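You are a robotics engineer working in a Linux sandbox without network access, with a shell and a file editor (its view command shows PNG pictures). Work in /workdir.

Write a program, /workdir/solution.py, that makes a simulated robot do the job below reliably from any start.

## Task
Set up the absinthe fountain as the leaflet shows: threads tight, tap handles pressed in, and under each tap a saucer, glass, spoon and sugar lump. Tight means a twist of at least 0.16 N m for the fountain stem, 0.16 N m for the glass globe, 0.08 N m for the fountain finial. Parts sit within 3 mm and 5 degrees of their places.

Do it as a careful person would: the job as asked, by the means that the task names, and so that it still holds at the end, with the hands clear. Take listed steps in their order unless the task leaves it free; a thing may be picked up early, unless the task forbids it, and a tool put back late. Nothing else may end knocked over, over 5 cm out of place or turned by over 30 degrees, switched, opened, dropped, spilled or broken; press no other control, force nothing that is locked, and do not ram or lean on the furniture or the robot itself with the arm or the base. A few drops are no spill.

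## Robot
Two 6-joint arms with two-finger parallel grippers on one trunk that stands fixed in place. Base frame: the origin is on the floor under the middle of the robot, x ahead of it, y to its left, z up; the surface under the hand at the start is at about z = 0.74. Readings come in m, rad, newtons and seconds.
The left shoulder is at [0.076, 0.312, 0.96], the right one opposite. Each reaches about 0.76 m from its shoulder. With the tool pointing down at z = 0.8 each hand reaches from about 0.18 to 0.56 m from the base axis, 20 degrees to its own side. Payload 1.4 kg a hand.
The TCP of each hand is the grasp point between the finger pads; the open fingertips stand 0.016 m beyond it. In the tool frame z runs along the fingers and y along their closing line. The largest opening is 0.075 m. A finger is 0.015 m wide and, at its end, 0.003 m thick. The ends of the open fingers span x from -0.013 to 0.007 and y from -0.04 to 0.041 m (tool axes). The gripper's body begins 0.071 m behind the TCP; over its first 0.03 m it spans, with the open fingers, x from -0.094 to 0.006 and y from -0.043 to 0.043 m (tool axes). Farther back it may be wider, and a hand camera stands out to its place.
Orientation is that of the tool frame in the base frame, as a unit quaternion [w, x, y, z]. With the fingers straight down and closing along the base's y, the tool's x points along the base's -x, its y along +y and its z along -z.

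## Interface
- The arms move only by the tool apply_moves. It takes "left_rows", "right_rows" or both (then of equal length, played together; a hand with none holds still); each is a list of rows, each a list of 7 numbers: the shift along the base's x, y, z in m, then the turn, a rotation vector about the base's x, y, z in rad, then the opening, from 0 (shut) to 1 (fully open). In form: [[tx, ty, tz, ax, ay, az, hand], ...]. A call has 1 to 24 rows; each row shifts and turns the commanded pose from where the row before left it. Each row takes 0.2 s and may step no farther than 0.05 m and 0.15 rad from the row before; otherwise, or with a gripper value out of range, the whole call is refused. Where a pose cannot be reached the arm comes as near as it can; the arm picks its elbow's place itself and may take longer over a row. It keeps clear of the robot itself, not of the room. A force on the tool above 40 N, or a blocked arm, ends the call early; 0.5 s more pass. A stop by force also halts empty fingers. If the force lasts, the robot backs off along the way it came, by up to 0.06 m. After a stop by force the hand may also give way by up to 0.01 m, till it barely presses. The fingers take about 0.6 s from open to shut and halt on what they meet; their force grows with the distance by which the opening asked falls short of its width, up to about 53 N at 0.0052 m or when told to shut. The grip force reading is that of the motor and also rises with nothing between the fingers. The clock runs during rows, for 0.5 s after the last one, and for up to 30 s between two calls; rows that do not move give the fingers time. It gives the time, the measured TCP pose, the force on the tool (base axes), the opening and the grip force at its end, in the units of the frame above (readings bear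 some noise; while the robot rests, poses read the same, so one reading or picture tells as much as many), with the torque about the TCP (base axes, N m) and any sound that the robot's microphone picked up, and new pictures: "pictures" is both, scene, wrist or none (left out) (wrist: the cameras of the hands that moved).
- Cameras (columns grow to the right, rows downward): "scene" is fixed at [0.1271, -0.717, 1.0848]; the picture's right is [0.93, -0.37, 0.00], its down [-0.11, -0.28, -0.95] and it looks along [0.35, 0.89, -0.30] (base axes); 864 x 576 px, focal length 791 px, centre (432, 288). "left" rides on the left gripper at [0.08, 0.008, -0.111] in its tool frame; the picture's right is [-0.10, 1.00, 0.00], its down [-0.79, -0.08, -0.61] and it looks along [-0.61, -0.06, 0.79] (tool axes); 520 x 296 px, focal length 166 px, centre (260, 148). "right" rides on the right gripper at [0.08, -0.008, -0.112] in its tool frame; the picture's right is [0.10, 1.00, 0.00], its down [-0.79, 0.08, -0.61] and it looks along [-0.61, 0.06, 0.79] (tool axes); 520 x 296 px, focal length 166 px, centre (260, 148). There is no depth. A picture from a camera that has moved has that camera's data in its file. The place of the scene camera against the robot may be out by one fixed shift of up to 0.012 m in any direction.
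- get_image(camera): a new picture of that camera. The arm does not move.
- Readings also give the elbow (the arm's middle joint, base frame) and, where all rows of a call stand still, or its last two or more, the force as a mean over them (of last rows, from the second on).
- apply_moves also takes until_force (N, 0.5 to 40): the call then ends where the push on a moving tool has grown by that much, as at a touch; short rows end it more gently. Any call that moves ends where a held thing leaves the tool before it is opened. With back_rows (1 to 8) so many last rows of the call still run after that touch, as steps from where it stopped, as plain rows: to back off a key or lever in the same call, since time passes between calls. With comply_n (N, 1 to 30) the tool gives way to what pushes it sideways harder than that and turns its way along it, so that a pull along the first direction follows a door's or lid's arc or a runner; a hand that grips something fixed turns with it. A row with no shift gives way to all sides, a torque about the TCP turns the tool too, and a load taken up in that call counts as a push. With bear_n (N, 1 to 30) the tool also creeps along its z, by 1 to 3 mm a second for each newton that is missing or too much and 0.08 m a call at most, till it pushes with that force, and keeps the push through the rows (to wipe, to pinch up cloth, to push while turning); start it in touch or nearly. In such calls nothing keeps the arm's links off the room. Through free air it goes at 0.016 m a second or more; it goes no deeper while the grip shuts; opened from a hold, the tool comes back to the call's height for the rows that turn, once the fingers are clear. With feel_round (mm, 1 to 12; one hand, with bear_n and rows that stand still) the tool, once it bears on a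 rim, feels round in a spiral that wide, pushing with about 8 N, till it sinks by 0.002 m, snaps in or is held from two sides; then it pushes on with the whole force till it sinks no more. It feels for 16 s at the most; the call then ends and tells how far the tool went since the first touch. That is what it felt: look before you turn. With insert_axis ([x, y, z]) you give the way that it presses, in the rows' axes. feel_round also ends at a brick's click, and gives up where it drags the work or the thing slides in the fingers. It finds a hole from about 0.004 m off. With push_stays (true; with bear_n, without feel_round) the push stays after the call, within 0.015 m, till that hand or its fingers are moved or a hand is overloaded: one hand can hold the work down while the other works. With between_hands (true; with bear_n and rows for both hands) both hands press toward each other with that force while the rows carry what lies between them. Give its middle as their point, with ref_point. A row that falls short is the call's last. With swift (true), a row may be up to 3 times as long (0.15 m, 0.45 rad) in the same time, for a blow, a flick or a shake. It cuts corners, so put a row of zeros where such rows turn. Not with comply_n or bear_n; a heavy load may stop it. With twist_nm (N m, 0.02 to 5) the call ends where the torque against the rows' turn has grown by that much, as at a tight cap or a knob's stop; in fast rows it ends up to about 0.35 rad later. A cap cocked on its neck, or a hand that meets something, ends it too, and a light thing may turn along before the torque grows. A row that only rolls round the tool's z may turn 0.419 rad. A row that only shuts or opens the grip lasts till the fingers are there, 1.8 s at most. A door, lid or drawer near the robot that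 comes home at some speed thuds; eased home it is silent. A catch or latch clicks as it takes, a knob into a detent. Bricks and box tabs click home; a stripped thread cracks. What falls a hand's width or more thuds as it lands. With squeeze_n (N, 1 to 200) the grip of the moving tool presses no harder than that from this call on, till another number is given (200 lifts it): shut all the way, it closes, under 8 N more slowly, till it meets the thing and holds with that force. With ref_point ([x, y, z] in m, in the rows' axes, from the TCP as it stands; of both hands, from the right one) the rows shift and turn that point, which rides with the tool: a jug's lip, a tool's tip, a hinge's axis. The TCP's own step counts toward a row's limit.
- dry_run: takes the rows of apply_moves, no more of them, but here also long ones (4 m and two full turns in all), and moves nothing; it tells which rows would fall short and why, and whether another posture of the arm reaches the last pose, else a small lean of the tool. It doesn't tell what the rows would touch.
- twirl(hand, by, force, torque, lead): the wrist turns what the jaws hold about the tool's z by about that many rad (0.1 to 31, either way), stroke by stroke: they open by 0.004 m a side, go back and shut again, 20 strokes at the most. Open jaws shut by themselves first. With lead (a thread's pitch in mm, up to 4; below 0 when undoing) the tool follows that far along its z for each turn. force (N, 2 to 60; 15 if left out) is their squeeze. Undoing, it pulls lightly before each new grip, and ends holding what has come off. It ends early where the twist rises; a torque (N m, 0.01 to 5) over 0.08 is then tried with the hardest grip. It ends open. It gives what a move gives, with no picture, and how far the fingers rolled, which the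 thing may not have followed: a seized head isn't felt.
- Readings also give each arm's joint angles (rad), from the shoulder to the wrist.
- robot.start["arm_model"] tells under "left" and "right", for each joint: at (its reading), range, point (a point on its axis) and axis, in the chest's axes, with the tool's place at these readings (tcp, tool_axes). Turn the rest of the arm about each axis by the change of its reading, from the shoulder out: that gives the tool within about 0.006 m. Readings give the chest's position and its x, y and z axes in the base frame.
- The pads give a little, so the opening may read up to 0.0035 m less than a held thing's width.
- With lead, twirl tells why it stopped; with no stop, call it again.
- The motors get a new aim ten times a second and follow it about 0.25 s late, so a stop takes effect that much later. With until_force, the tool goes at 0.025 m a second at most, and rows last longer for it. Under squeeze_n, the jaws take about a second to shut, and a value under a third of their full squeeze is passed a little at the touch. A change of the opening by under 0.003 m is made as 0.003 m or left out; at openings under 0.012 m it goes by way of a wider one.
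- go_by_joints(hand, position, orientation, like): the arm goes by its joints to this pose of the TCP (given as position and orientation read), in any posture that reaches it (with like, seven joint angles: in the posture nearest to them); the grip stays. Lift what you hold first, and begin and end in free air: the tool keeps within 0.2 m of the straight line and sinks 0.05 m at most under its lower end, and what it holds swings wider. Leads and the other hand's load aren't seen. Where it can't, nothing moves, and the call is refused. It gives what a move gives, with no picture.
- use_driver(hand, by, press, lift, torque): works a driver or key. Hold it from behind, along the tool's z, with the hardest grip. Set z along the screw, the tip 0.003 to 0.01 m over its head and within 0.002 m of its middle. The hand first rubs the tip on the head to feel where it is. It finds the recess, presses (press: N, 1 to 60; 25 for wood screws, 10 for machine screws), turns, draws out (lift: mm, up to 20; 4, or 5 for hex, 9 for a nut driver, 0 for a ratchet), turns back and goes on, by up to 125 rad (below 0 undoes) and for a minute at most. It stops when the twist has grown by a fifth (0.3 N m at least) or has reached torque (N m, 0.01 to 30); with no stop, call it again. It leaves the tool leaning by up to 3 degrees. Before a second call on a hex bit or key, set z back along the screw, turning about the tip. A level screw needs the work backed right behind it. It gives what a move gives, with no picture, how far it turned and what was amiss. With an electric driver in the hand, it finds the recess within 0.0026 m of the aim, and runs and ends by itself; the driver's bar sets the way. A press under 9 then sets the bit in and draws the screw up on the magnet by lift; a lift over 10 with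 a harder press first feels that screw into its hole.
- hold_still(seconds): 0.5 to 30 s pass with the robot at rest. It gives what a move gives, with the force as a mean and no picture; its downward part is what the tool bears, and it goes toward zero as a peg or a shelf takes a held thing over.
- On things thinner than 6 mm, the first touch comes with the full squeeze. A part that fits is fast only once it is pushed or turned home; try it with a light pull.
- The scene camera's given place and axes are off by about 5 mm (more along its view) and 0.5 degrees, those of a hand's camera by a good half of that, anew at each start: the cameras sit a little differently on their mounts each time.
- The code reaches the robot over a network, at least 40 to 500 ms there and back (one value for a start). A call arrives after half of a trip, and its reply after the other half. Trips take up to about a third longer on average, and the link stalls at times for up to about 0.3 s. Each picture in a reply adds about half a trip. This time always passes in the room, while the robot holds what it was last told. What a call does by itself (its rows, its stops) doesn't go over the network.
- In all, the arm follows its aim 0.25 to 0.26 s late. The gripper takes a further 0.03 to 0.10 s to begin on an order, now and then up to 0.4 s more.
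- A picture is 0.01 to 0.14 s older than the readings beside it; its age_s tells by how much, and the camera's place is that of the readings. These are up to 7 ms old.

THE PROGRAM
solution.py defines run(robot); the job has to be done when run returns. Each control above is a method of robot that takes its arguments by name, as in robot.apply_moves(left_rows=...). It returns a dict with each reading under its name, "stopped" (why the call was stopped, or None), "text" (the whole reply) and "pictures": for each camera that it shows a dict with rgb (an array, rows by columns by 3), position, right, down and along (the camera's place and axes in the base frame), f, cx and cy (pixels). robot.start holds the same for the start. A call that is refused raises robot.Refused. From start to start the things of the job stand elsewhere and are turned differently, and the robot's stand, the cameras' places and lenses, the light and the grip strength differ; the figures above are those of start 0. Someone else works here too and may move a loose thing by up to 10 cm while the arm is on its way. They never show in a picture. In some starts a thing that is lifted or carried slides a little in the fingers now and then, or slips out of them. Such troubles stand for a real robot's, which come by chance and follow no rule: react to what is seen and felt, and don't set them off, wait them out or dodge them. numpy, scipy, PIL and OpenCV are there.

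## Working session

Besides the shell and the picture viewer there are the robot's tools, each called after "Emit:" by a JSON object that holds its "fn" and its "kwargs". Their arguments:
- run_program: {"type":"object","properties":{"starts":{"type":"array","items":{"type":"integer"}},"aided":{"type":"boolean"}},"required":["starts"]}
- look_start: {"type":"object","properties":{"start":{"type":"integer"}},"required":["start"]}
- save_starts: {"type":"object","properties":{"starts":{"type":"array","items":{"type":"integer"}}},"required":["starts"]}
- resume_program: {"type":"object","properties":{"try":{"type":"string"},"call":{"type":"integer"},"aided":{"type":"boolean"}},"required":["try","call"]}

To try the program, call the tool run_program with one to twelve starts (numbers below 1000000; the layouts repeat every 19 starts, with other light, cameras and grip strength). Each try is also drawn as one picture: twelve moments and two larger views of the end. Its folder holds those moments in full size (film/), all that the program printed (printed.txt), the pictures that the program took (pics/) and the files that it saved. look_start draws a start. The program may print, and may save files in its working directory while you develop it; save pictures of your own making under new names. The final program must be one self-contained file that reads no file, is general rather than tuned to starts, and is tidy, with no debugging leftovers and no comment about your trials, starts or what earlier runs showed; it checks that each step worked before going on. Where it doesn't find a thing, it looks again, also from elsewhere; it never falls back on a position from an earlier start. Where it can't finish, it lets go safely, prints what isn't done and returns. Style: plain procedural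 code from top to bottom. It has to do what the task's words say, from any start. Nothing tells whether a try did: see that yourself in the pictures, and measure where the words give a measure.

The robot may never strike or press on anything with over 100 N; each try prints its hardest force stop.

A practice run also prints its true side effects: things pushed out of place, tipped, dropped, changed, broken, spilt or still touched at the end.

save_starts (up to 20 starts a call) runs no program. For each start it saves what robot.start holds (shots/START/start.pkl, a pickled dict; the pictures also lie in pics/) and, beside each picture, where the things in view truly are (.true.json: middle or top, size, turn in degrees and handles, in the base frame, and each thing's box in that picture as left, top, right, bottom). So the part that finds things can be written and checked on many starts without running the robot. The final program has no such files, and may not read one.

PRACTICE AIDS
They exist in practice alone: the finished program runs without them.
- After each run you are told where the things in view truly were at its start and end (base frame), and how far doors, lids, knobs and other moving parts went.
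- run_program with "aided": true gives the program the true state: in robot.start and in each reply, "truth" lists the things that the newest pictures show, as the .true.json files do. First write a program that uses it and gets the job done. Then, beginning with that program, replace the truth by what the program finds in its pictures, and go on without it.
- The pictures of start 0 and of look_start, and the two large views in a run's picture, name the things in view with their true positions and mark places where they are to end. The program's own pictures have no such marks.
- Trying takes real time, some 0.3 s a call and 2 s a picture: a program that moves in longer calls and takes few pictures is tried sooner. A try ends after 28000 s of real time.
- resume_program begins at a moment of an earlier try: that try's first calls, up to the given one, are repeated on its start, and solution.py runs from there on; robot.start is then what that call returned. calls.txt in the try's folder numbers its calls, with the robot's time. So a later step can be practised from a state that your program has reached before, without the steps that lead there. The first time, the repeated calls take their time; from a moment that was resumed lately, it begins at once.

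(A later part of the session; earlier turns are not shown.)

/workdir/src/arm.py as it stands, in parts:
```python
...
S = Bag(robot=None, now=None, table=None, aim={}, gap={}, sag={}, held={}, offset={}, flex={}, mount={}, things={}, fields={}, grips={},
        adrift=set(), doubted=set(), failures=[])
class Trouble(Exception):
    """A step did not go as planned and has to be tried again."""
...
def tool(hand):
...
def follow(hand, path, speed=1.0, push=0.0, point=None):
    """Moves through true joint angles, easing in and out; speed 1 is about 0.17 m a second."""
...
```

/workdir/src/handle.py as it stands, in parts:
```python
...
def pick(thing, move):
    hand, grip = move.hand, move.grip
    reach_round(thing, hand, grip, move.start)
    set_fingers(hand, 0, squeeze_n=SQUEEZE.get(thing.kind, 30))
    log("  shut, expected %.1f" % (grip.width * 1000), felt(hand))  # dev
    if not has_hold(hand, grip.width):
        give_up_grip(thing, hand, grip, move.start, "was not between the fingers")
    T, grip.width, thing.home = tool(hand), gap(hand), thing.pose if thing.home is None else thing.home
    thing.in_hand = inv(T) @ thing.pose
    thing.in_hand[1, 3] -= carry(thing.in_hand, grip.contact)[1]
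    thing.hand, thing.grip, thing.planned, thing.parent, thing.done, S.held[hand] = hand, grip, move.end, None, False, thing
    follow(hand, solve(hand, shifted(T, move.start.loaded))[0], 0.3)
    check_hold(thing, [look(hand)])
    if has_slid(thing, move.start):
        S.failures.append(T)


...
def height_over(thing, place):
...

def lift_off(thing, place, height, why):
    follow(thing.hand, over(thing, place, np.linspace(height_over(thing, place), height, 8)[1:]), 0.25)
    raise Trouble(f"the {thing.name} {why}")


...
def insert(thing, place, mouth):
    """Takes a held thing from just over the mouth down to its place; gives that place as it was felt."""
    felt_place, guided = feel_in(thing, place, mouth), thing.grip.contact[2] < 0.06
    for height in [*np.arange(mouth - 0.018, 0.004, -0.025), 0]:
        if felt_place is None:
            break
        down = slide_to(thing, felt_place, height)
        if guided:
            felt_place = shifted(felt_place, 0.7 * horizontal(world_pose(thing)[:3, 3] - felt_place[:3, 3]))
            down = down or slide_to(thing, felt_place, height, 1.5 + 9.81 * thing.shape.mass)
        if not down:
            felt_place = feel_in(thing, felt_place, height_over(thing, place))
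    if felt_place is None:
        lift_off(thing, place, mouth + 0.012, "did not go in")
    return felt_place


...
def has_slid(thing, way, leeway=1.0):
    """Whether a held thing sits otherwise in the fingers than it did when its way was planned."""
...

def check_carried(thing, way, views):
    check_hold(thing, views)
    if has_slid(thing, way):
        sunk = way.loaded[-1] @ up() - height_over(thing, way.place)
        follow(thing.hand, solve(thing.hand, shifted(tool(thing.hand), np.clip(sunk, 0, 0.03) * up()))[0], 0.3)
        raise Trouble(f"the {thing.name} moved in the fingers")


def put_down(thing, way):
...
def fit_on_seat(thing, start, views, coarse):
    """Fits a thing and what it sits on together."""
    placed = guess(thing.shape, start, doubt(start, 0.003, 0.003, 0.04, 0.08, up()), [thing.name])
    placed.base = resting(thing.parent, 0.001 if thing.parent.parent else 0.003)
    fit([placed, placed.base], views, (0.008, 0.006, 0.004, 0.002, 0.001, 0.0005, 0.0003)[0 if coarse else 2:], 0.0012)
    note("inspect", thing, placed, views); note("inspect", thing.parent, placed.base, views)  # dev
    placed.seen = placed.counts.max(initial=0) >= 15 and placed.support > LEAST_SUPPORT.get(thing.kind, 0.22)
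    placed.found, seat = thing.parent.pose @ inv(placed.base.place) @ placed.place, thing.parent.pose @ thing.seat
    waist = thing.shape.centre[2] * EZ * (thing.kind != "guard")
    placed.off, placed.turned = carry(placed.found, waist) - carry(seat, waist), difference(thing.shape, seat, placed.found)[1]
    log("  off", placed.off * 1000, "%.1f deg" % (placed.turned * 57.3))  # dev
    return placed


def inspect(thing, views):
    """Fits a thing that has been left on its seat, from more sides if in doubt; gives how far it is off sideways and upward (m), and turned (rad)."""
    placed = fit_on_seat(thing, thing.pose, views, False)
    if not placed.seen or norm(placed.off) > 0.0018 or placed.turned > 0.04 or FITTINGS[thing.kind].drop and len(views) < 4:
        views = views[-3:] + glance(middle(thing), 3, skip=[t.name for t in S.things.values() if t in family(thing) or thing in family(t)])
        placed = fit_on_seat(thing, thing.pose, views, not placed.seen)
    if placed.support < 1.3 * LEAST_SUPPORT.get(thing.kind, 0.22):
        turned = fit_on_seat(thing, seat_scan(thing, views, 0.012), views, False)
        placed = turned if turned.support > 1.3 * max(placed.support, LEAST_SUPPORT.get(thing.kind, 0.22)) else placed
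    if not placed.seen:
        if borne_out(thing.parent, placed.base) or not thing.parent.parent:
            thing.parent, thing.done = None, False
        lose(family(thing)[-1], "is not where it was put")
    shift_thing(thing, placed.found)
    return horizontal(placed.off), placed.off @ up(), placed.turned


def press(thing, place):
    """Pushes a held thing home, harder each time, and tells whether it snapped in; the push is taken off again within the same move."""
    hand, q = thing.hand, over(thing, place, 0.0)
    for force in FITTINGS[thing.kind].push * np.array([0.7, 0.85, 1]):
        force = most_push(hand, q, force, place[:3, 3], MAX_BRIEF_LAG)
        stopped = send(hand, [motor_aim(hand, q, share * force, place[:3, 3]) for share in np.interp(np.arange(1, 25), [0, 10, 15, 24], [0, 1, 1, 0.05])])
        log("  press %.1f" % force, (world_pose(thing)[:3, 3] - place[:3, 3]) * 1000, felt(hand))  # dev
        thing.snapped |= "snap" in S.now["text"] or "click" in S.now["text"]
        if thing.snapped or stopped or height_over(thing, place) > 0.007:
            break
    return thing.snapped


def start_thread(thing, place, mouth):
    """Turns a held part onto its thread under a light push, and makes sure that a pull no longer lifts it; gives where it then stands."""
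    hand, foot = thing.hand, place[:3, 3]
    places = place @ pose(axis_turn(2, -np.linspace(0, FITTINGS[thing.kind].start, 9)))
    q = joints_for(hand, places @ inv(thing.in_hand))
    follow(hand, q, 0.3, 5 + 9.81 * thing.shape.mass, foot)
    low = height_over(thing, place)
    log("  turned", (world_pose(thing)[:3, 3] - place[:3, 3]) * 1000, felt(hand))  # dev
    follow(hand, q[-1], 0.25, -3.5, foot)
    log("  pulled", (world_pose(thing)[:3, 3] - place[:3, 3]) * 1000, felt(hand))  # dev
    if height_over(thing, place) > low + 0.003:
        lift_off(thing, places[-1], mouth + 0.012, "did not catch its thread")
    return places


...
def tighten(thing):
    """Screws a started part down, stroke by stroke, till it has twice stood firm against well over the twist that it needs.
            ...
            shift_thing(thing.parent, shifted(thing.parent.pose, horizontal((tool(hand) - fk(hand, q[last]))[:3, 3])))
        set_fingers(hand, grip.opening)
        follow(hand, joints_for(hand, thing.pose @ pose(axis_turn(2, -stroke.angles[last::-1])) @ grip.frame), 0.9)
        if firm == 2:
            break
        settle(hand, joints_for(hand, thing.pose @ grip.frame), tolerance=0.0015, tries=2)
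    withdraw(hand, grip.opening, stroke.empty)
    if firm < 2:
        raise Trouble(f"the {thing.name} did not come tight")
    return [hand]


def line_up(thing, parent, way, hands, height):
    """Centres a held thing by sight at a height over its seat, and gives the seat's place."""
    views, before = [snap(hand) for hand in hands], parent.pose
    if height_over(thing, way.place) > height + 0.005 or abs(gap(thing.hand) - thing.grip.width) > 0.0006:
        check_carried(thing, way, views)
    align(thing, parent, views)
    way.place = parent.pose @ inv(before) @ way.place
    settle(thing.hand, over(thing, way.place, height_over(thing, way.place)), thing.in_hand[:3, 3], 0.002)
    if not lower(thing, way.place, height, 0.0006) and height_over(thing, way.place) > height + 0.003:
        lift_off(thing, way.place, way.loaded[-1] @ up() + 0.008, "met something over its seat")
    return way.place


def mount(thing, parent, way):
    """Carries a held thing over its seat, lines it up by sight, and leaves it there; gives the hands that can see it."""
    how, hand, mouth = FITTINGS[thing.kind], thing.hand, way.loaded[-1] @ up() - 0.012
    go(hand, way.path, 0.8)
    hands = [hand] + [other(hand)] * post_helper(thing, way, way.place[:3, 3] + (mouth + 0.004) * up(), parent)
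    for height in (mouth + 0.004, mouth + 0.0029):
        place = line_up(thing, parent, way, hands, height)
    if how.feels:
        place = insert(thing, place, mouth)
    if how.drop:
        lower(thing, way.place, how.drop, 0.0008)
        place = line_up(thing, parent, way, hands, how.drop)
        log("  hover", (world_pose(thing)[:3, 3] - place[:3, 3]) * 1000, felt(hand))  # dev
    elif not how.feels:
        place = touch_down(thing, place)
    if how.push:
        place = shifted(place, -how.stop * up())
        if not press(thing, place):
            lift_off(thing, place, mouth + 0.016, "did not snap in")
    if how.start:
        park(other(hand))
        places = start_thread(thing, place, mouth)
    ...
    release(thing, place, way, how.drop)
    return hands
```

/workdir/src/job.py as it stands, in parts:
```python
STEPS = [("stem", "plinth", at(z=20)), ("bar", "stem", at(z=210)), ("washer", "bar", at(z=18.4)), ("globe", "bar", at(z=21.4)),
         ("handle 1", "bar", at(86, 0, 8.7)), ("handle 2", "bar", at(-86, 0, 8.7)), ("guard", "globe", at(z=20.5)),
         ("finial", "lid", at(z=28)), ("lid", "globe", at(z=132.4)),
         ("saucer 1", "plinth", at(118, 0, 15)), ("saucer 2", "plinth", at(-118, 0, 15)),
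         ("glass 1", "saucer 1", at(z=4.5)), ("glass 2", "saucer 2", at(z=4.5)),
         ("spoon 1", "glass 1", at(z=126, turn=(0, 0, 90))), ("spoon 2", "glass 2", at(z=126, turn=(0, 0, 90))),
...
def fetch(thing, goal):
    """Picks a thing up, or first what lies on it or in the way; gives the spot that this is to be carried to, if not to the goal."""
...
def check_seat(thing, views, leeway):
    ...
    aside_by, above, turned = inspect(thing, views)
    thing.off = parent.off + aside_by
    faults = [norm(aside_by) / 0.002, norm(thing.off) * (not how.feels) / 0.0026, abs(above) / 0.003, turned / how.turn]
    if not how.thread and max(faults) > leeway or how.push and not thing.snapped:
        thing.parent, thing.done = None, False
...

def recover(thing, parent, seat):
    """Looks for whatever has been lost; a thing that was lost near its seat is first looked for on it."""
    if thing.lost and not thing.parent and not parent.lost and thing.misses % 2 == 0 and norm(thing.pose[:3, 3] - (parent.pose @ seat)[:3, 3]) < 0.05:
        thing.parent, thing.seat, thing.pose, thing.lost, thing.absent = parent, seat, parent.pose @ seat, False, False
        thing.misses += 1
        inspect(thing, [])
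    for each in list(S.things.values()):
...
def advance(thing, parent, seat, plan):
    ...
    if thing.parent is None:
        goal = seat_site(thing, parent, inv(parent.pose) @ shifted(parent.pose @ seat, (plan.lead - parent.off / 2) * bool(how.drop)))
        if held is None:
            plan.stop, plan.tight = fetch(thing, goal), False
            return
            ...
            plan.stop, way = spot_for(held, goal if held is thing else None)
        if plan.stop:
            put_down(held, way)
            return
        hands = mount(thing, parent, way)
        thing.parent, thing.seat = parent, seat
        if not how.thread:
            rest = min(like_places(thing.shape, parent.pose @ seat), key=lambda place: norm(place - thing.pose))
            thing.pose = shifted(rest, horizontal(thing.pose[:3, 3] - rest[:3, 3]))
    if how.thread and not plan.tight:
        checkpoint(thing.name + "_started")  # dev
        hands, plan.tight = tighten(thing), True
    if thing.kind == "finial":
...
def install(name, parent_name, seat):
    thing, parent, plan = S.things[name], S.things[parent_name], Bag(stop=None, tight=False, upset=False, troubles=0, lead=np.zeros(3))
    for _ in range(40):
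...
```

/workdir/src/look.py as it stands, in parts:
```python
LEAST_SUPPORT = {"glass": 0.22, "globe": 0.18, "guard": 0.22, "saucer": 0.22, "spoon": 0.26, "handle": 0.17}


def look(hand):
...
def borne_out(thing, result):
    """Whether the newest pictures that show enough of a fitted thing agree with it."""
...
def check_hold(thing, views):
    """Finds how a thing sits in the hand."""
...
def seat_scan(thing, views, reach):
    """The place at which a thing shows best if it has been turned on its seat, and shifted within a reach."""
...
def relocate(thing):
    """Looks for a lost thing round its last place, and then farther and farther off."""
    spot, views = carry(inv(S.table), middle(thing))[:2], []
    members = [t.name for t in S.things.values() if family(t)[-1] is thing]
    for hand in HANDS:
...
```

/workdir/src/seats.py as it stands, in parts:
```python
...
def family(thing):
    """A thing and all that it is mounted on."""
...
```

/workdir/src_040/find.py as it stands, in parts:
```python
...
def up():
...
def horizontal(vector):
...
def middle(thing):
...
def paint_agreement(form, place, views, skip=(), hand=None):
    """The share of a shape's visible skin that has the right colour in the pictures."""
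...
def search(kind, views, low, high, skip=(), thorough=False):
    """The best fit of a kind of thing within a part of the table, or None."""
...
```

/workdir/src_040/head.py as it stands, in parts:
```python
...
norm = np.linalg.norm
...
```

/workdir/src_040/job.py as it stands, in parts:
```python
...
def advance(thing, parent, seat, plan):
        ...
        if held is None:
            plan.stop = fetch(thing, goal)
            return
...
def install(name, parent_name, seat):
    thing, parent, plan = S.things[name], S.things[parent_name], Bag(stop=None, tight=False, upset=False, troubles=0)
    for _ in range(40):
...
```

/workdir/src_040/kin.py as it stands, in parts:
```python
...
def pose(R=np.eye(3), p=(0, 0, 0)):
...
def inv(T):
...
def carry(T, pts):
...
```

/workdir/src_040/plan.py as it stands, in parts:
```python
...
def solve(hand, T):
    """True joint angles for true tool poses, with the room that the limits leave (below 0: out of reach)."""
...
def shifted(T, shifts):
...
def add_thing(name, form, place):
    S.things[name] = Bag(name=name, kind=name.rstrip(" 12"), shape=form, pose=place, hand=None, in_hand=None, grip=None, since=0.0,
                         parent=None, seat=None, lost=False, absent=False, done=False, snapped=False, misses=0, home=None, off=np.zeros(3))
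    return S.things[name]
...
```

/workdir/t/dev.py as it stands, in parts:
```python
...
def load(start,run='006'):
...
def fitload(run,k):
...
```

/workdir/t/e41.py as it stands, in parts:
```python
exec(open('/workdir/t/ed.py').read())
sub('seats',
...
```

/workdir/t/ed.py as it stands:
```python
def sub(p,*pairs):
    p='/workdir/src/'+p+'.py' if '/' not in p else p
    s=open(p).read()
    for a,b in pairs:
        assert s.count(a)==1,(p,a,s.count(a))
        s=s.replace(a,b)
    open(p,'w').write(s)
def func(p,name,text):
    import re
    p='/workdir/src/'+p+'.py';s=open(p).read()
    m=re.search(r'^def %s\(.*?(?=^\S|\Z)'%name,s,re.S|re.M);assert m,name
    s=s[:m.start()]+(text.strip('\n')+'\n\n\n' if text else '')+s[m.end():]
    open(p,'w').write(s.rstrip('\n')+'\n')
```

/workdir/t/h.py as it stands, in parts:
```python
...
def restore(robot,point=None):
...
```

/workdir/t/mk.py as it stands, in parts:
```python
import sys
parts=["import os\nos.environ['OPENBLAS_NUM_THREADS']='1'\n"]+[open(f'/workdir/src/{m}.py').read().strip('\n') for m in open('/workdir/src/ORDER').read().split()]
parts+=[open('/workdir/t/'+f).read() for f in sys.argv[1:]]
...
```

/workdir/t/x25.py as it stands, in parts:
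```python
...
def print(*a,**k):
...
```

```bash
cd /workdir; cat > t/e42.py <<'E'
exec(open('/workdir/t/ed.py').read())
func('handle','lift_off','''
def lift_off(thing, way):
    """Lifts a thing that is still held near its place straight up to the top of its way down."""
    top = way.loaded[-1] @ up()
    rise = min(top + 0.004 - height_over(thing, way.place), top + 0.03)
    if thing.hand and rise > 0 and norm(horizontal(middle(thing) - way.origin)) < 0.1:
        follow(thing.hand, solve(thing.hand, shifted(tool(thing.hand), np.outer(np.linspace(0, rise, 8)[1:], up())))[0], 0.25)
''')
func('handle','check_carried','''
def check_carried(thing, way, views):
    check_hold(thing, views)
    if has_slid(thing, way):
        raise Trouble(f"the {thing.name} moved in the fingers")
''')
sub('handle',
 ('        lift_off(thing, place, mouth + 0.012, "did not go in")','        raise Trouble(f"the {thing.name} did not go in")'),
 ('        lift_off(thing, places[-1], mouth + 0.012, "did not catch its thread")','        raise Trouble(f"the {thing.name} did not catch its thread")'),
 ('def start_thread(thing, place, mouth):','def start_thread(thing, place):'),
 ('start_thread(thing, place, mouth)\n','start_thread(thing, place)\n'),
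 ('            lift_off(thing, place, mouth + 0.016, "did not snap in")','            raise Trouble(f"the {thing.name} did not snap in")'),
 ('        lift_off(thing, way.place, way.loaded[-1] @ up() + 0.008, "met something over its seat")','        raise Trouble(f"the {thing.name} met something over its seat")'),
 ('def line_up(thing, parent, way, hands, height):','def line_up(thing, parent, way, hands, height, carried=False):'),
 ('    if height_over(thing, way.place) > height + 0.005 or abs(','    if carried or abs('),
 ('''    for height in (mouth + 0.004, mouth + 0.0029):
        place = line_up(thing, parent, way, hands, height)
''','''    line_up(thing, parent, way, hands, mouth + 0.004, True)
    place = line_up(thing, parent, way, hands, mouth + 0.0029)
'''))
sub('plan',("misses=0, home=None, off=np.zeros(3))","sought=False, misses=0, home=None,\n                         off=np.zeros(3), lead=np.zeros(3))"))
sub('look',("    spot, views = carry(inv(S.table), middle(thing))[:2], []\n","    spot, views, thing.sought = carry(inv(S.table), middle(thing))[:2], [], False\n"))
sub('job',
 (", troubles=0, lead=np.zeros(3))",", troubles=0)"),
 ("(plan.lead - parent.off / 2) * bool(how.drop)","thing.lead - parent.off / 2"),
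 ('''    if thing.lost and not thing.parent and not parent.lost and thing.misses % 2 == 0 and norm(thing.pose[:3, 3] - (parent.pose @ seat)[:3, 3]) < 0.05:
        thing.parent, thing.seat, thing.pose, thing.lost, thing.absent = parent, seat, parent.pose @ seat, False, False
        thing.misses += 1
''','''    near = norm(horizontal(thing.pose[:3, 3] - (parent.pose @ seat)[:3, 3])) < 0.04
    if thing.lost and near and not (thing.sought or thing.parent or family(parent)[-1].lost):
        thing.parent, thing.seat, thing.pose = parent, seat, parent.pose @ seat
        thing.sought, thing.lost, thing.absent = True, False, False
'''),
 ('''    thing.off = parent.off + aside_by
    faults = [norm(aside_by) / 0.002, norm(thing.off) * (not how.feels) / 0.0026, abs(above) / 0.003, turned / how.turn]
''','''    thing.off = (parent.off + aside_by) * bool(how.drop)
    faults = [norm(aside_by) / (0.002 if how.drop else 0.0025), norm(thing.off) / 0.0026, abs(above) / 0.003, turned / how.turn]
'''),
 ('''        thing.parent, thing.done = None, False
        raise Trouble(f"the {thing.name} sits off''','''        thing.parent, thing.done = None, False
        thing.lead = thing.lead - (aside_by + parent.off / 2) / 2 * bool(how.drop and norm(aside_by) < 0.005)
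        raise Trouble(f"the {thing.name} sits off'''),
 ('''        if plan.stop:
            put_down(held, way)
            return
        hands = mount(thing, parent, way)
''','''        try:
            if plan.stop:
                put_down(held, way)
                return
            hands = mount(thing, parent, way)
        except Trouble:
            lift_off(held, way)
            raise
'''))
sub('handle',("    thing.hand, thing.grip, thing.planned, thing.parent, thing.done, S.held[hand] = hand, grip, move.end, None, False, thing\n",
 "    thing.hand, thing.grip, thing.planned, S.held[hand] = hand, grip, move.end, thing\n    thing.parent, thing.done, thing.sought = None, False, False\n"))
E
python3 t/e42.py; cat > t/s1.py <<'E'
# false-positive supports of the seat scan on views taken before the thing was there
exec(open('/workdir/t/dev.py').read())
NEXT={'bar':['washer'],'globe':['handle 1','handle 2','guard','lid'],'saucer 1':['glass 1'],'saucer 2':['glass 2'],'glass 1':['spoon 1'],'glass 2':['spoon 2'],'spoon 1':['sugar 1'],'spoon 2':['sugar 2'],'stem':['bar'],'washer':['globe']}
def log(*a): pass
out={}
for d in sorted(glob.glob('runs/039_*')+glob.glob('runs/040_*')):
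    seen=set()
    for p in sorted(glob.glob(d+'/fits/f*.pkl'))[::-1]:
        f=pickle.load(open(p,'rb'))
        if f['what']!='inspect' or f['name'] not in NEXT or len(f['views'])<3 or f['name'] in seen: continue
        if any(f['things'].get(n,{}).get('parent') for n in NEXT[f['name']]): continue
        seen.add(f['name']);f,th,V=fitload(d[5:],int(p[-7:-4]));th.pose=f.place
        for n in NEXT[f.name]:
            t=S.things[n];_,pn,seat=next(s for s in STEPS if s[0]==n);t.parent=S.things[pn];t.seat=seat;t.pose=t.parent.pose@seat
            a=fit_on_seat(t,t.pose,V,True);b=fit_on_seat(t,seat_scan(t,V,.012),V,False)
            out.setdefault(t.kind,[]).append('%d/%d(%d)'%(a.support*100,b.support*100,100*paint_agreement(t.shape,a.place,V,[t.name])));t.absent=True
for k,v in out.items(): print(k,' '.join(v))
E
time python3 t/s1.py
```

```text
sugar 24/20(65) 17/19(64) 15/18(56) 11/17(83) 15/19(62) 21/19(40) 13/15(42) 16/16(65)
spoon 20/21(50) 21/23(50) 15/19(50) 17/19(50) 19/23(50) 19/24(50) 21/19(50) 14/21(50) 19/23(50) 17/16(50) 17/18(50) 17/22(50) 14/18(50) 17/17(50) 19/20(50) 17/21(50)
handle 15/20(40) 20/19(56) 23/20(16) 22/24(7) 16/20(48) 17/19(57) 22/21(51) 20/26(35) 15/15(41) 18/23(60) 19/18(44) 24/22(79) 23/24(65) 14/19(6) 14/20(39) 13/17(0) 11/23(68) 24/19(34) 19/19(41) 21/18(54) 15/24(43) 19/22(42)
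guard 20/19(50) 20/18(50) 16/16(50) 16/19(50) 18/17(50) 19/16(50) 11/12(50) 18/17(50) 16/16(50) 14/14(50) 15/15(50)
lid 12/12(0) 10/9(0) 5/6(0) 12/13(1) 7/9(2) 10/10(8) 6/6(0) 10/11(0) 5/5(0) 5/6(6) 5/6(0)
bar 12/15(24) 12/16(20) 9/11(22) 14/14(23) 12/12(29) 11/11(22)
globe 8/9(11)
glass 18/18(50)
washer 30/23(0)
real	1m8.914s
user	1m7.646s
sys	0m0.991s
```

```bash
cd /workdir; python3 - <<'E'
import glob,re,numpy as np
D={}
for f in sorted(glob.glob('runs/039_*/log.txt')+glob.glob('runs/040_*/log.txt')):
    L=open(f).read().split('\n')
    for i,l in enumerate(L):
        m=re.search(r'\] inspect ([a-z ]+?)( \d)? d\[.*sup \[(.*?)\] \[(.*?)\]',l)
        if m and ' inspect ' in L[i+1]:
            e=np.array(m[3].split(),float);c=np.array(m[4].split(),float);w=np.sqrt(np.minimum(c,100))
            if w.sum(): D.setdefault(m[1],[]).append((e@w/w.sum(),len(e)))
for k,v in D.items():
    print(k,'few',sorted(int(a) for a,n in v if n<3)[:9],'med',np.median([a for a,n in v if n<3] or 0).round(),'| many',sorted(int(a) for a,n in v if n>=3)[:12],'med',np.median([a for a,n in v if n>=3] or 0).round())
E
```

```text
stem few [50, 52, 52, 52, 53, 53, 54, 55, 55] med 54.0 | many [42, 43, 44, 47, 50, 57] med 46.0
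bar few [19, 38, 45, 45, 47, 48, 49, 51, 53] med 50.0 | many [29] med 29.0
washer few [40, 42, 45, 47, 47, 47, 48, 49, 49] med 48.0 | many [41] med 42.0
globe few [16, 18, 21, 30, 42, 43, 44, 51, 53] med 43.0 | many [11, 19, 23, 25, 27, 27, 28, 34, 34, 37, 37, 38] med 28.0
handle few [15, 25, 26, 27, 27, 28, 28, 30, 30] med 33.0 | many [12, 17, 23, 25, 29, 32, 36] med 25.0
guard few [22, 28, 28, 31, 32, 32, 32, 35, 38] med 34.0 | many [23, 27, 31, 31, 32, 34, 34, 38, 40] med 32.0
lid few [26, 28, 28, 29, 32, 33, 34, 34, 35] med 33.0 | many [28, 30, 33] med 30.0
saucer few [29, 35, 35, 35, 37, 37, 37, 37, 38] med 39.0 | many [32, 32, 33, 34, 36, 36, 36, 37, 37, 38, 39, 39] med 38.0
glass few [22, 25, 27, 27, 28, 32, 36, 36, 36] med 44.0 | many [22, 23, 23, 24, 24, 24, 25, 26, 26, 27, 28, 29] med 35.0
spoon few [35, 37, 38, 38, 38, 39, 40, 40, 40] med 40.0 | many [36, 38, 39, 39, 39, 39, 40, 40, 41, 41, 41, 41] med 41.0
sugar few [42, 42, 43, 45, 48, 49, 49, 51, 52] med 52.0 | many [36, 38, 40, 40, 41, 43, 43, 43, 44, 45, 47, 47] med 45.0
```

```bash
cd /workdir; cat > t/e43.py <<'E'
exec(open('/workdir/t/ed.py').read())
import re
for m in('handle','job','plan'):
    p=f'src/{m}.py';s=open(p).read();open(p,'w').write(s.replace('snapped=False','fast=False').replace('thing.snapped','thing.fast'))
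sub('look',('"handle": 0.17}\n','"handle": 0.17}\nSEAT_SUPPORT = {**LEAST_SUPPORT, "spoon": 0.29, "sugar": 0.3, "washer": 0.33}\n'))
sub('handle',
 ("placed.support > LEAST_SUPPORT.get(thing.kind, 0.22)\n","placed.support > SEAT_SUPPORT.get(thing.kind, 0.22)\n"),
 ('''    if placed.support < 1.3 * LEAST_SUPPORT.get(thing.kind, 0.22):
        turned = fit_on_seat(thing, seat_scan(thing, views, 0.012), views, False)
        placed = turned if turned.support > 1.3 * max(placed.support, LEAST_SUPPORT.get(thing.kind, 0.22)) else placed
    if not placed.seen:
        if borne_out(thing.parent, placed.base) or not thing.parent.parent:
''','''    if placed.support < 0.36 and not thing.fast:
        turned = fit_on_seat(thing, seat_scan(thing, views, 0.012), views, False)
        placed = turned if turned.seen and turned.support > max(1.3 * placed.support, 0.27) else placed
    if not placed.seen:
        stays = borne_out(thing.parent, placed.base)
        if stays and thing.fast:
            return np.zeros(3), 0.0, 0.0
        if not thing.fast and (stays or not thing.parent.parent):
'''),
 ("    thing.parent, thing.done, thing.sought = None, False, False\n","    thing.parent, thing.done, thing.fast, thing.sought = None, False, False, False\n"),
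 ('''did not come tight")
    return [hand]''','''did not come tight")
    thing.fast = True
    return [hand]'''))
sub('job',
 ("stop=None, tight=False, upset","stop=None, upset"),
 ("plan.stop, plan.tight = fetch(thing, goal), False","plan.stop = fetch(thing, goal)"),
 ("and not plan.tight:","and not thing.fast:"),
 ("hands, plan.tight = tighten(thing), True","hands = tighten(thing)"))
E
python3 t/e43.py; cat > t/x26.py <<'E'
def ghost_tower():
    ghosts={n:add_thing('ghost '+n,S.things[n].shape,np.eye(4)) for n,p,seat in STEPS[:2]+STEPS[3:6]}
    for n,p,seat in STEPS[:2]+STEPS[3:6]: ghosts[n].pose=(ghosts[p].pose if p in ghosts else S.things[p].pose)@seat;ghosts[n].since=1e9
def main(robot):
    restore(robot);ghost_tower()
    for n,p,seat in STEPS[9:]:
        try:
            install(n,p,seat);t=S.things[n]
            if t.kind!='saucer': t.parent=None;t.done=False;install(n,p,seat)
        except (Trouble,Impasse) as e: log('FAILED',n,e);break
E
python3 t/mk.py h.py x26.py; python3 -c "import solution"; cat t/tv.py t/b15.py t/sum.py t/L.sh
```

```text
import re,sys,glob,collections,numpy as np
np.set_printoptions(precision=1,suppress=True,linewidth=200)
out=collections.defaultdict(list)
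for d in sorted(sum((glob.glob(f'/workdir/runs/{r}*') for r in sys.argv[1].split(',')),[])):
    offs=[]
    for l in open(d+'/log.txt'):
        m=re.search(r' off \[(.*?)\] ([\d.]+) deg',l)
        if m: offs.append(np.r_[[float(x) for x in m[1].split()],float(m[2])])
        m=re.search(r'^ *(\d+) +TRUE (\w+).*par \[(.*?)\] nom \[(.*?)\] z (\S+) yaw (\S+) tilt (\S+)',l)
        if m and offs:
            f=lambda s:np.array([float(x) for x in s.split()])
            out[m[2]].append((d[-2:],m[1],f(m[3]),f(m[4]),m[5],m[6],m[7],offs[0],offs[-1],len(offs)));offs=[]
for k,v in out.items():
    if len(sys.argv)>2 and k not in sys.argv[2].split(','): continue
    P=np.array([x[2] for x in v]);N=np.array([x[3] for x in v]);E=np.array([x[8][:2] for x in v])-P
    print(k,len(v),'|par|',np.percentile(np.linalg.norm(P,axis=1),[50,90,100]),'|nom|',np.percentile(np.linalg.norm(N,axis=1),[50,90,100]),'meas err',np.percentile(np.linalg.norm(E,axis=1),[50,90,100]),'mean par',P.mean(0))
    if len(sys.argv)>2:
        for x in v: print('  ',x[0],x[1],'par',x[2],'nom',x[3],'z',x[4],'yaw',x[5],'tilt',x[6],'first',x[7],'last',x[8] if x[9]>1 else '')
exec(open('/workdir/t/dev.py').read())
import re,collections
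np.set_printoptions(precision=1,suppress=True,linewidth=200)
TN={'sugar':'lump'};out=collections.defaultdict(list)
for d in sorted(sum((glob.glob('runs/%s*'%r) for r in sys.argv[1].split(',')),[])):
    L=open(d+'/log.txt').read();C=pickle.load(open(d+'/calls.pkl','rb'));clock=0;TT=[]
    for c in C:
        clock=c[3].get('clock',clock)
        if c[3].get('truth'): TT.append((clock,c[3]['truth']))
    lines=L.split('\n');al=None
    for i,l in enumerate(lines):
        m=re.search(r'^ *(\d+) +\[(\d+)\] align (\w+)',l)
        if m and m[3] in sys.argv[2].split(',') and 'align' in lines[i+1] and 'align' not in lines[i-1]: al=(int(m[1]),int(m[2]),int(re.search(r'\[(\d+)\]',lines[i+1])[1]),m[3])
        m=re.search(r'TRUE (\w+).*par \[(.*?)\]',l)
        if m and al and m[1]==al[3]:
            t,k,k2,kind=al;al=None;run=os.path.basename(d)
            f2,par,V=fitload(run,k2);f,th,V=fitload(run,k)
            if not th.hand: continue
            P=V[0].tools[th.hand]@f.place
            near=[x for tt,T in TT if abs(tt-V[0].time)<1.5 for x in T]
            def tru(kind,p):
                c=[x for x in near if x['name'].split()[-1]==TN.get(kind,kind)]
                return min(c,key=lambda x:norm(np.array(x['centre'])-p)) if c else None
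            a,b=tru(kind,carry(P,th.shape.centre)),tru(par.kind,carry(f2.place,par.shape.centre))
            if not a or not b: continue
            bel=(carry(P,th.shape.centre)-carry(f2.place,par.shape.centre))@S.table[:3,:3]@axis_turn(2,-np.arctan2(S.table[1,0],S.table[0,0]));true=np.array(a['centre'])-b['centre']
            fin=np.array([float(x) for x in m[2].split()]);e=(true-bel)*1000;tilt=np.degrees(P[:3,2]@S.table[:3,:2]);T=V[0].tools[th.hand]
            out[kind].append(np.r_[e,fin-e[:2]]);print(run[-2:],t,kind,'vision err',e,'tilt bel',tilt,'true',a.get('tilt'),'final',fin,'landing',fin-e[:2],'tool',T[:3,2],len(V))
for k,v in out.items(): print(k,'mean',np.mean(v,0),'sd',np.std(v,0))
import sys,re,glob
for d in sorted(glob.glob(f'/workdir/runs/{sys.argv[1]}*'),key=lambda s:int(s.split('start')[1])):
    out=[];L=open(d+'/log.txt').read().split('\n')
    for l in L:
        m=re.match(r'\s*(\d+) +(.*)',l)
        if not m:
            if 'Error' in l: out.append(l[:60])
            continue
        t,x=m.groups()
        if x.startswith('====='):
            w=x.split()
            if w[1]=='tighten': out.append('T')
            elif w[1]=='aside': out.append('aside')
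            else: out.append((w[1][:3]+(w[2] if w[2] in '12' else ''))+('' if w[-1]=='final' else '>'))
        elif x.startswith(('TROUBLE','REVIEW')): out.append('{%s %s%s}'%(t,'R:'*x.startswith('R'),re.sub(r'\bthe ','',x.split(' ',1)[1])[:34]))
        elif 'found' in x and x[0]=='[': out.append('f'+x.split()[2][1:])
        elif x.startswith('#') and re.search('thud|crack|blocked|force|left the tool',x): out.append('<%s %s>'%(t,re.search('thud|crack|blocked|force|left the tool',x).group()))
        elif x.startswith(('Stopped','The fountain','end cpu')): out.append('|'+t+' '+x)
    s=' '.join(out)
    for _ in range(3): s=re.sub(r'(\{\d+ ([^}]*)\}\**) \{\d+ \2\}',r'\1*',s)
    s=re.sub(r'(<\d+ left the tool> ?)+','<left> ',s)
    print(d.split('/')[-1],s)
#!/bin/bash
# L.sh run t0 t1 [width]
awk -v a=$2 -v b=$3 '$1>=a && $1<=b' /workdir/runs/$1/log.txt | grep -v "checkpoint\|stroke" | sed 's/  */ /g; s/\[ /[/g' | cut -c1-${4:-150}
```

Emit:
{"fn": "run_program", "kwargs": {"starts": [0,2,6,8,12,14], "aided": true}}

```text
start 0: the program ran to its end; ended at 1682 s after 1190 calls; force stops 0; side effects: none; picture: runs/041_start0/film.png
truly, at the start (base frame, m): marble plinth middle [0.481, 0.239, 0.756], turned -88.0 degrees; tap bar middle [0.37, 0.23, 0.777], turned -90.0 degrees; rubber washer middle [0.358, 0.446, 0.757], turned -112.0 degrees; ice guard middle [0.486, -0.133, 0.796], turned -138.0 degrees; fountain lid middle [0.501, -0.024, 0.758], turned -90.0 degrees; bistro saucer middle [0.39, 0.774, 0.75], turned 50.0 degrees; absinthe glass middle [0.652, 0.642, 0.802], turned 125.0 degrees; absinthe spoon middle [0.481, 0.603, 0.753], turned -168.0 degrees; sugar lump middle [0.381, -0.181, 0.752], turned -136.0 degrees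; bistro saucer middle [0.534, 0.718, 0.75], turned -86.0 degrees; absinthe glass middle [0.668, 0.755, 0.802], turned 88.0 degrees; absinthe spoon middle [0.498, 0.525, 0.753], turned -168.0 degrees; sugar lump middle [0.363, -0.21, 0.752], turned -106.0 degrees; fountain stem middle [0.629, 0.508, 0.759], turned 24.0 degrees; glass globe middle [0.631, -0.15, 0.797], turned 84.0 degrees; fountain finial middle [0.313, 0.112, 0.751], turned 42.0 degrees
truly, at the end (base frame, m): marble plinth middle [0.481, 0.239, 0.756], turned -88.0 degrees; tap bar middle [0.37, 0.23, 0.777], turned -90.0 degrees; rubber washer middle [0.358, 0.446, 0.757], turned -112.0 degrees; ice guard middle [0.486, -0.133, 0.796], turned -138.0 degrees; fountain lid middle [0.501, -0.024, 0.758], turned -90.0 degrees; bistro saucer middle [0.484, 0.12, 0.765], turned 10.0 degrees; absinthe glass middle [0.483, 0.122, 0.822], turned 131.0 degrees; absinthe spoon middle [0.443, 0.355, 0.886], turned -178.0 degrees; sugar lump middle [0.474, 0.356, 0.895], turned -89.0 degrees; bistro saucer middle [0.476, 0.356, 0.765], turned -163.0 degrees; absinthe glass middle [0.475, 0.357, 0.822], turned 11.0 degrees; absinthe spoon middle [0.453, 0.119, 0.886], turned -178.0 degrees; sugar lump middle [0.485, 0.121, 0.895], turned -88.0 degrees; fountain stem middle [0.629, 0.508, 0.759], turned 24.0 degrees; glass globe middle [0.631, -0.15, 0.797], turned 84.0 degrees; fountain finial middle [0.313, 0.112, 0.751], turned 42.0 degrees

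start 2: the program ran to its end; ended at 1788 s after 1134 calls; force stops 0; side effects: none; picture: runs/041_start2/film.png
truly, at the start (base frame, m): marble plinth middle [0.384, 0.313, 0.756], turned 89.0 degrees; tap bar middle [0.265, 0.303, 0.777], turned -96.0 degrees; rubber washer middle [0.27, 0.568, 0.757], turned -106.0 degrees; ice guard middle [0.469, -0.048, 0.796], turned -29.0 degrees; fountain lid middle [0.529, -0.15, 0.758], turned -60.0 degrees; bistro saucer middle [0.29, 0.831, 0.75], turned -85.0 degrees; absinthe glass middle [0.614, 0.667, 0.802], turned 5.0 degrees; absinthe spoon middle [0.405, 0.665, 0.753], turned -178.0 degrees; sugar lump middle [0.307, -0.164, 0.752], turned -109.0 degrees; bistro saucer middle [0.481, 0.818, 0.75], turned -101.0 degrees; absinthe glass middle [0.602, 0.807, 0.802], turned -65.0 degrees; absinthe spoon middle [0.408, 0.585, 0.753], turned -178.0 degrees; sugar lump middle [0.305, -0.198, 0.752], turned -79.0 degrees; fountain stem middle [0.571, 0.59, 0.76], turned -96.0 degrees; glass globe middle [0.636, 0.047, 0.797], turned -7.0 degrees; fountain finial middle [0.415, -0.141, 0.751], turned -52.0 degrees
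truly, at the end (base frame, m): marble plinth middle [0.384, 0.313, 0.756], turned 89.0 degrees; tap bar middle [0.265, 0.303, 0.777], turned -96.0 degrees; rubber washer middle [0.27, 0.568, 0.757], turned -106.0 degrees; fountain lid middle [0.529, -0.15, 0.758], turned -60.0 degrees; bistro saucer middle [0.385, 0.431, 0.765], turned 130.0 degrees; absinthe glass middle [0.384, 0.43, 0.822], turned -6.0 degrees; absinthe spoon middle [0.352, 0.43, 0.886], turned 180.0 degrees; sugar lump middle [0.384, 0.43, 0.895], turned 93.0 degrees; bistro saucer middle [0.381, 0.197, 0.765], turned -134.0 degrees; absinthe glass middle [0.383, 0.196, 0.822], turned -30.0 degrees; absinthe spoon middle [0.35, 0.197, 0.886], turned 180.0 degrees; sugar lump middle [0.38, 0.199, 0.895], turned -91.0 degrees; fountain stem middle [0.274, 0.767, 0.86], turned -32.0 degrees; glass globe middle [0.636, 0.047, 0.797], turned -7.0 degrees; tap handle middle [0.325, 0.056, 0.748], turned -163.0 degrees; tap handle middle [0.452, 0.071, 0.748], turned -158.0 degrees

start 6: the program ran to its end; ended at 1968 s after 1154 calls; force stops 0; side effects: none; picture: runs/041_start6/film.png
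truly, at the start (base frame, m): marble plinth middle [0.428, 0.261, 0.756], turned -89.0 degrees; tap bar middle [0.32, 0.272, 0.777], turned -88.0 degrees; rubber washer middle [0.312, 0.476, 0.757], turned -101.0 degrees; ice guard middle [0.485, -0.05, 0.796], turned 23.0 degrees; fountain lid middle [0.489, -0.145, 0.758], turned -9.0 degrees; bistro saucer middle [0.302, 0.702, 0.75], turned 97.0 degrees; absinthe glass middle [0.59, 0.603, 0.802], turned 105.0 degrees; absinthe spoon middle [0.447, 0.585, 0.753], turned 178.0 degrees; sugar lump middle [0.323, -0.24, 0.752], turned -80.0 degrees; bistro saucer middle [0.49, 0.738, 0.75], turned -104.0 degrees; absinthe glass middle [0.643, 0.713, 0.802], turned 162.0 degrees; absinthe spoon middle [0.444, 0.505, 0.753], turned 178.0 degrees; sugar lump middle [0.338, -0.27, 0.752], turned -50.0 degrees; fountain stem middle [0.633, 0.492, 0.86], turned -97.0 degrees; glass globe middle [0.607, -0.061, 0.81], turned -87.0 degrees; fountain finial middle [0.556, -0.268, 0.751], turned 1.0 degrees
truly, at the end (base frame, m): marble plinth middle [0.428, 0.261, 0.756], turned -89.0 degrees; tap bar middle [0.32, 0.272, 0.777], turned -88.0 degrees; rubber washer middle [0.312, 0.476, 0.757], turned -101.0 degrees; ice guard middle [0.485, -0.05, 0.796], turned 23.0 degrees; fountain lid middle [0.489, -0.145, 0.758], turned -9.0 degrees; bistro saucer middle [0.427, 0.379, 0.765], turned -10.0 degrees; absinthe glass middle [0.427, 0.144, 0.822], turned 6.0 degrees; absinthe spoon middle [0.395, 0.144, 0.886], turned -180.0 degrees; sugar lump middle [0.428, 0.378, 0.895], turned 91.0 degrees; bistro saucer middle [0.427, 0.142, 0.765], turned -130.0 degrees; absinthe glass middle [0.427, 0.379, 0.822], turned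 116.0 degrees; absinthe spoon middle [0.396, 0.378, 0.886], turned -179.0 degrees; sugar lump middle [0.428, 0.142, 0.895], turned 92.0 degrees; fountain stem middle [0.633, 0.492, 0.86], turned -97.0 degrees; glass globe middle [0.607, -0.061, 0.81], turned -87.0 degrees; fountain finial middle [0.556, -0.268, 0.751], turned 1.0 degrees

start 8: the program ran to its end; ended at 1965 s after 1154 calls; force stops 0; side effects: none; picture: runs/041_start8/film.png
truly, at the start (base frame, m): marble plinth middle [0.433, 0.307, 0.756], turned -93.0 degrees; tap bar middle [0.317, 0.251, 0.777], turned -91.0 degrees; rubber washer middle [0.308, 0.455, 0.757], turned -95.0 degrees; ice guard middle [0.601, -0.223, 0.796], turned -130.0 degrees; fountain lid middle [0.418, -0.005, 0.758], turned -23.0 degrees; bistro saucer middle [0.339, 0.783, 0.75], turned -159.0 degrees; absinthe glass middle [0.586, 0.697, 0.802], turned -91.0 degrees; absinthe spoon middle [0.439, 0.642, 0.753], turned -178.0 degrees; sugar lump middle [0.389, -0.139, 0.752], turned -77.0 degrees; bistro saucer middle [0.479, 0.772, 0.75], turned -89.0 degrees; absinthe glass middle [0.617, 0.788, 0.802], turned -1.0 degrees; absinthe spoon middle [0.441, 0.562, 0.753], turned -178.0 degrees; sugar lump middle [0.405, -0.169, 0.752], turned -47.0 degrees; fountain stem middle [0.654, 0.538, 0.76], turned -114.0 degrees; glass globe middle [0.633, -0.005, 0.81], turned -93.0 degrees; fountain finial middle [0.529, -0.046, 0.751], turned -145.0 degrees
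truly, at the end (base frame, m): marble plinth middle [0.433, 0.307, 0.756], turned -93.0 degrees; tap bar middle [0.317, 0.251, 0.777], turned -91.0 degrees; rubber washer middle [0.308, 0.455, 0.757], turned -95.0 degrees; ice guard middle [0.601, -0.223, 0.796], turned -130.0 degrees; fountain lid middle [0.418, -0.005, 0.758], turned -23.0 degrees; bistro saucer middle [0.44, 0.424, 0.765], turned 118.0 degrees; absinthe glass middle [0.427, 0.189, 0.822], turned -99.0 degrees; absinthe spoon middle [0.407, 0.427, 0.886], turned 177.0 degrees; sugar lump middle [0.428, 0.188, 0.895], turned -3.0 degrees; bistro saucer middle [0.426, 0.189, 0.765], turned -90.0 degrees; absinthe glass middle [0.438, 0.425, 0.822], turned -33.0 degrees; absinthe spoon middle [0.394, 0.191, 0.886], turned 177.0 degrees; sugar lump middle [0.437, 0.425, 0.895], turned 88.0 degrees; fountain stem middle [0.654, 0.538, 0.76], turned -114.0 degrees; glass globe middle [0.633, -0.005, 0.81], turned -93.0 degrees; fountain finial middle [0.529, -0.046, 0.751], turned -145.0 degrees

start 12: the program ran to its end; ended at 1459 s after 938 calls; force stops 0; side effects: none; picture: runs/041_start12/film.png
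truly, at the start (base frame, m): marble plinth middle [0.443, 0.315, 0.756], turned -95.0 degrees; tap bar middle [0.307, 0.236, 0.777], turned -85.0 degrees; rubber washer middle [0.316, 0.542, 0.757], turned -76.0 degrees; ice guard middle [0.477, 0.018, 0.796], turned -60.0 degrees; fountain lid middle [0.529, -0.241, 0.758], turned 3.0 degrees; bistro saucer middle [0.328, 0.778, 0.75], turned -99.0 degrees; absinthe glass middle [0.623, 0.646, 0.802], turned -74.0 degrees; absinthe spoon middle [0.445, 0.644, 0.753], turned -160.0 degrees; sugar lump middle [0.318, -0.15, 0.752], turned -110.0 degrees; bistro saucer middle [0.458, 0.781, 0.75], turned -93.0 degrees; absinthe glass middle [0.601, 0.778, 0.802], turned -36.0 degrees; absinthe spoon middle [0.473, 0.569, 0.753], turned -160.0 degrees; sugar lump middle [0.314, -0.184, 0.752], turned -80.0 degrees; fountain stem middle [0.581, 0.545, 0.76], turned -171.0 degrees; glass globe middle [0.599, -0.123, 0.797], turned 170.0 degrees; fountain finial middle [0.414, 0.02, 0.751], turned 82.0 degrees
truly, at the end (base frame, m): marble plinth middle [0.443, 0.315, 0.756], turned -95.0 degrees; tap bar middle [0.307, 0.236, 0.777], turned -85.0 degrees; rubber washer middle [0.316, 0.542, 0.757], turned -76.0 degrees; ice guard middle [0.477, 0.018, 0.796], turned -60.0 degrees; fountain lid middle [0.529, -0.241, 0.758], turned 3.0 degrees; bistro saucer middle [0.452, 0.432, 0.765], turned 166.0 degrees; absinthe glass middle [0.451, 0.431, 0.822], turned -84.0 degrees; absinthe spoon middle [0.42, 0.434, 0.886], turned 175.0 degrees; sugar lump middle [0.452, 0.431, 0.895], turned -4.0 degrees; bistro saucer middle [0.431, 0.198, 0.765], turned -95.0 degrees; absinthe glass middle [0.432, 0.197, 0.822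], turned -52.0 degrees; absinthe spoon middle [0.401, 0.2, 0.886], turned 175.0 degrees; sugar lump middle [0.433, 0.197, 0.895], turned -5.0 degrees; fountain stem middle [0.581, 0.545, 0.76], turned -171.0 degrees; glass globe middle [0.599, -0.123, 0.797], turned 170.0 degrees; fountain finial middle [0.414, 0.02, 0.751], turned 82.0 degrees

start 14: the program ran to its end; ended at 1302 s after 738 calls; force stops 0; side effects: af spoon1 is still touched; picture: runs/041_start14/film.png
truly, at the start (base frame, m): marble plinth middle [0.389, 0.193, 0.756], turned -88.0 degrees; tap bar middle [0.268, 0.233, 0.777], turned -82.0 degrees; rubber washer middle [0.26, 0.42, 0.757], turned -92.0 degrees; ice guard middle [0.458, -0.213, 0.796], turned 141.0 degrees; fountain lid middle [0.39, -0.053, 0.758], turned -151.0 degrees; bistro saucer middle [0.324, 0.696, 0.75], turned -27.0 degrees; absinthe glass middle [0.57, 0.556, 0.802], turned -121.0 degrees; absinthe spoon middle [0.383, 0.534, 0.753], turned -176.0 degrees; sugar lump middle [0.367, -0.321, 0.752], turned -81.0 degrees; bistro saucer middle [0.483, 0.679, 0.75], turned -168.0 degrees; absinthe glass middle [0.612, 0.705, 0.802], turned -55.0 degrees; absinthe spoon middle [0.388, 0.454, 0.753], turned -176.0 degrees; sugar lump middle [0.381, -0.352, 0.752], turned -51.0 degrees; fountain stem middle [0.592, 0.435, 0.76], turned -130.0 degrees; glass globe middle [0.615, -0.187, 0.797], turned 145.0 degrees; fountain finial middle [0.379, -0.258, 0.751], turned 3.0 degrees
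truly, at the end (base frame, m): marble plinth middle [0.389, 0.193, 0.756], turned -88.0 degrees; tap bar middle [0.268, 0.233, 0.777], turned -82.0 degrees; rubber washer middle [0.26, 0.42, 0.757], turned -92.0 degrees; ice guard middle [0.458, -0.213, 0.796], turned 141.0 degrees; fountain lid middle [0.39, -0.053, 0.758], turned -151.0 degrees; bistro saucer middle [0.384, 0.31, 0.765], turned -157.0 degrees; absinthe glass middle [0.392, 0.077, 0.822], turned 179.0 degrees; absinthe spoon middle [0.383, 0.534, 0.753], turned -176.0 degrees; bistro saucer middle [0.392, 0.076, 0.765], turned 166.0 degrees; absinthe glass middle [0.385, 0.309, 0.822], turned -97.0 degrees; absinthe spoon middle [0.372, 0.046, 0.91], turned 173.0 degrees; fountain stem middle [0.592, 0.435, 0.76], turned -130.0 degrees; glass globe middle [0.615, -0.187, 0.797], turned 145.0 degrees; tap handle middle [0.501, -0.138, 0.748], turned -68.0 degrees; tap handle middle [0.494, -0.325, 0.748], turned 160.0 degrees; fountain leaflet middle [0.584, 0.18, 0.873], turned -90.0 degrees
```

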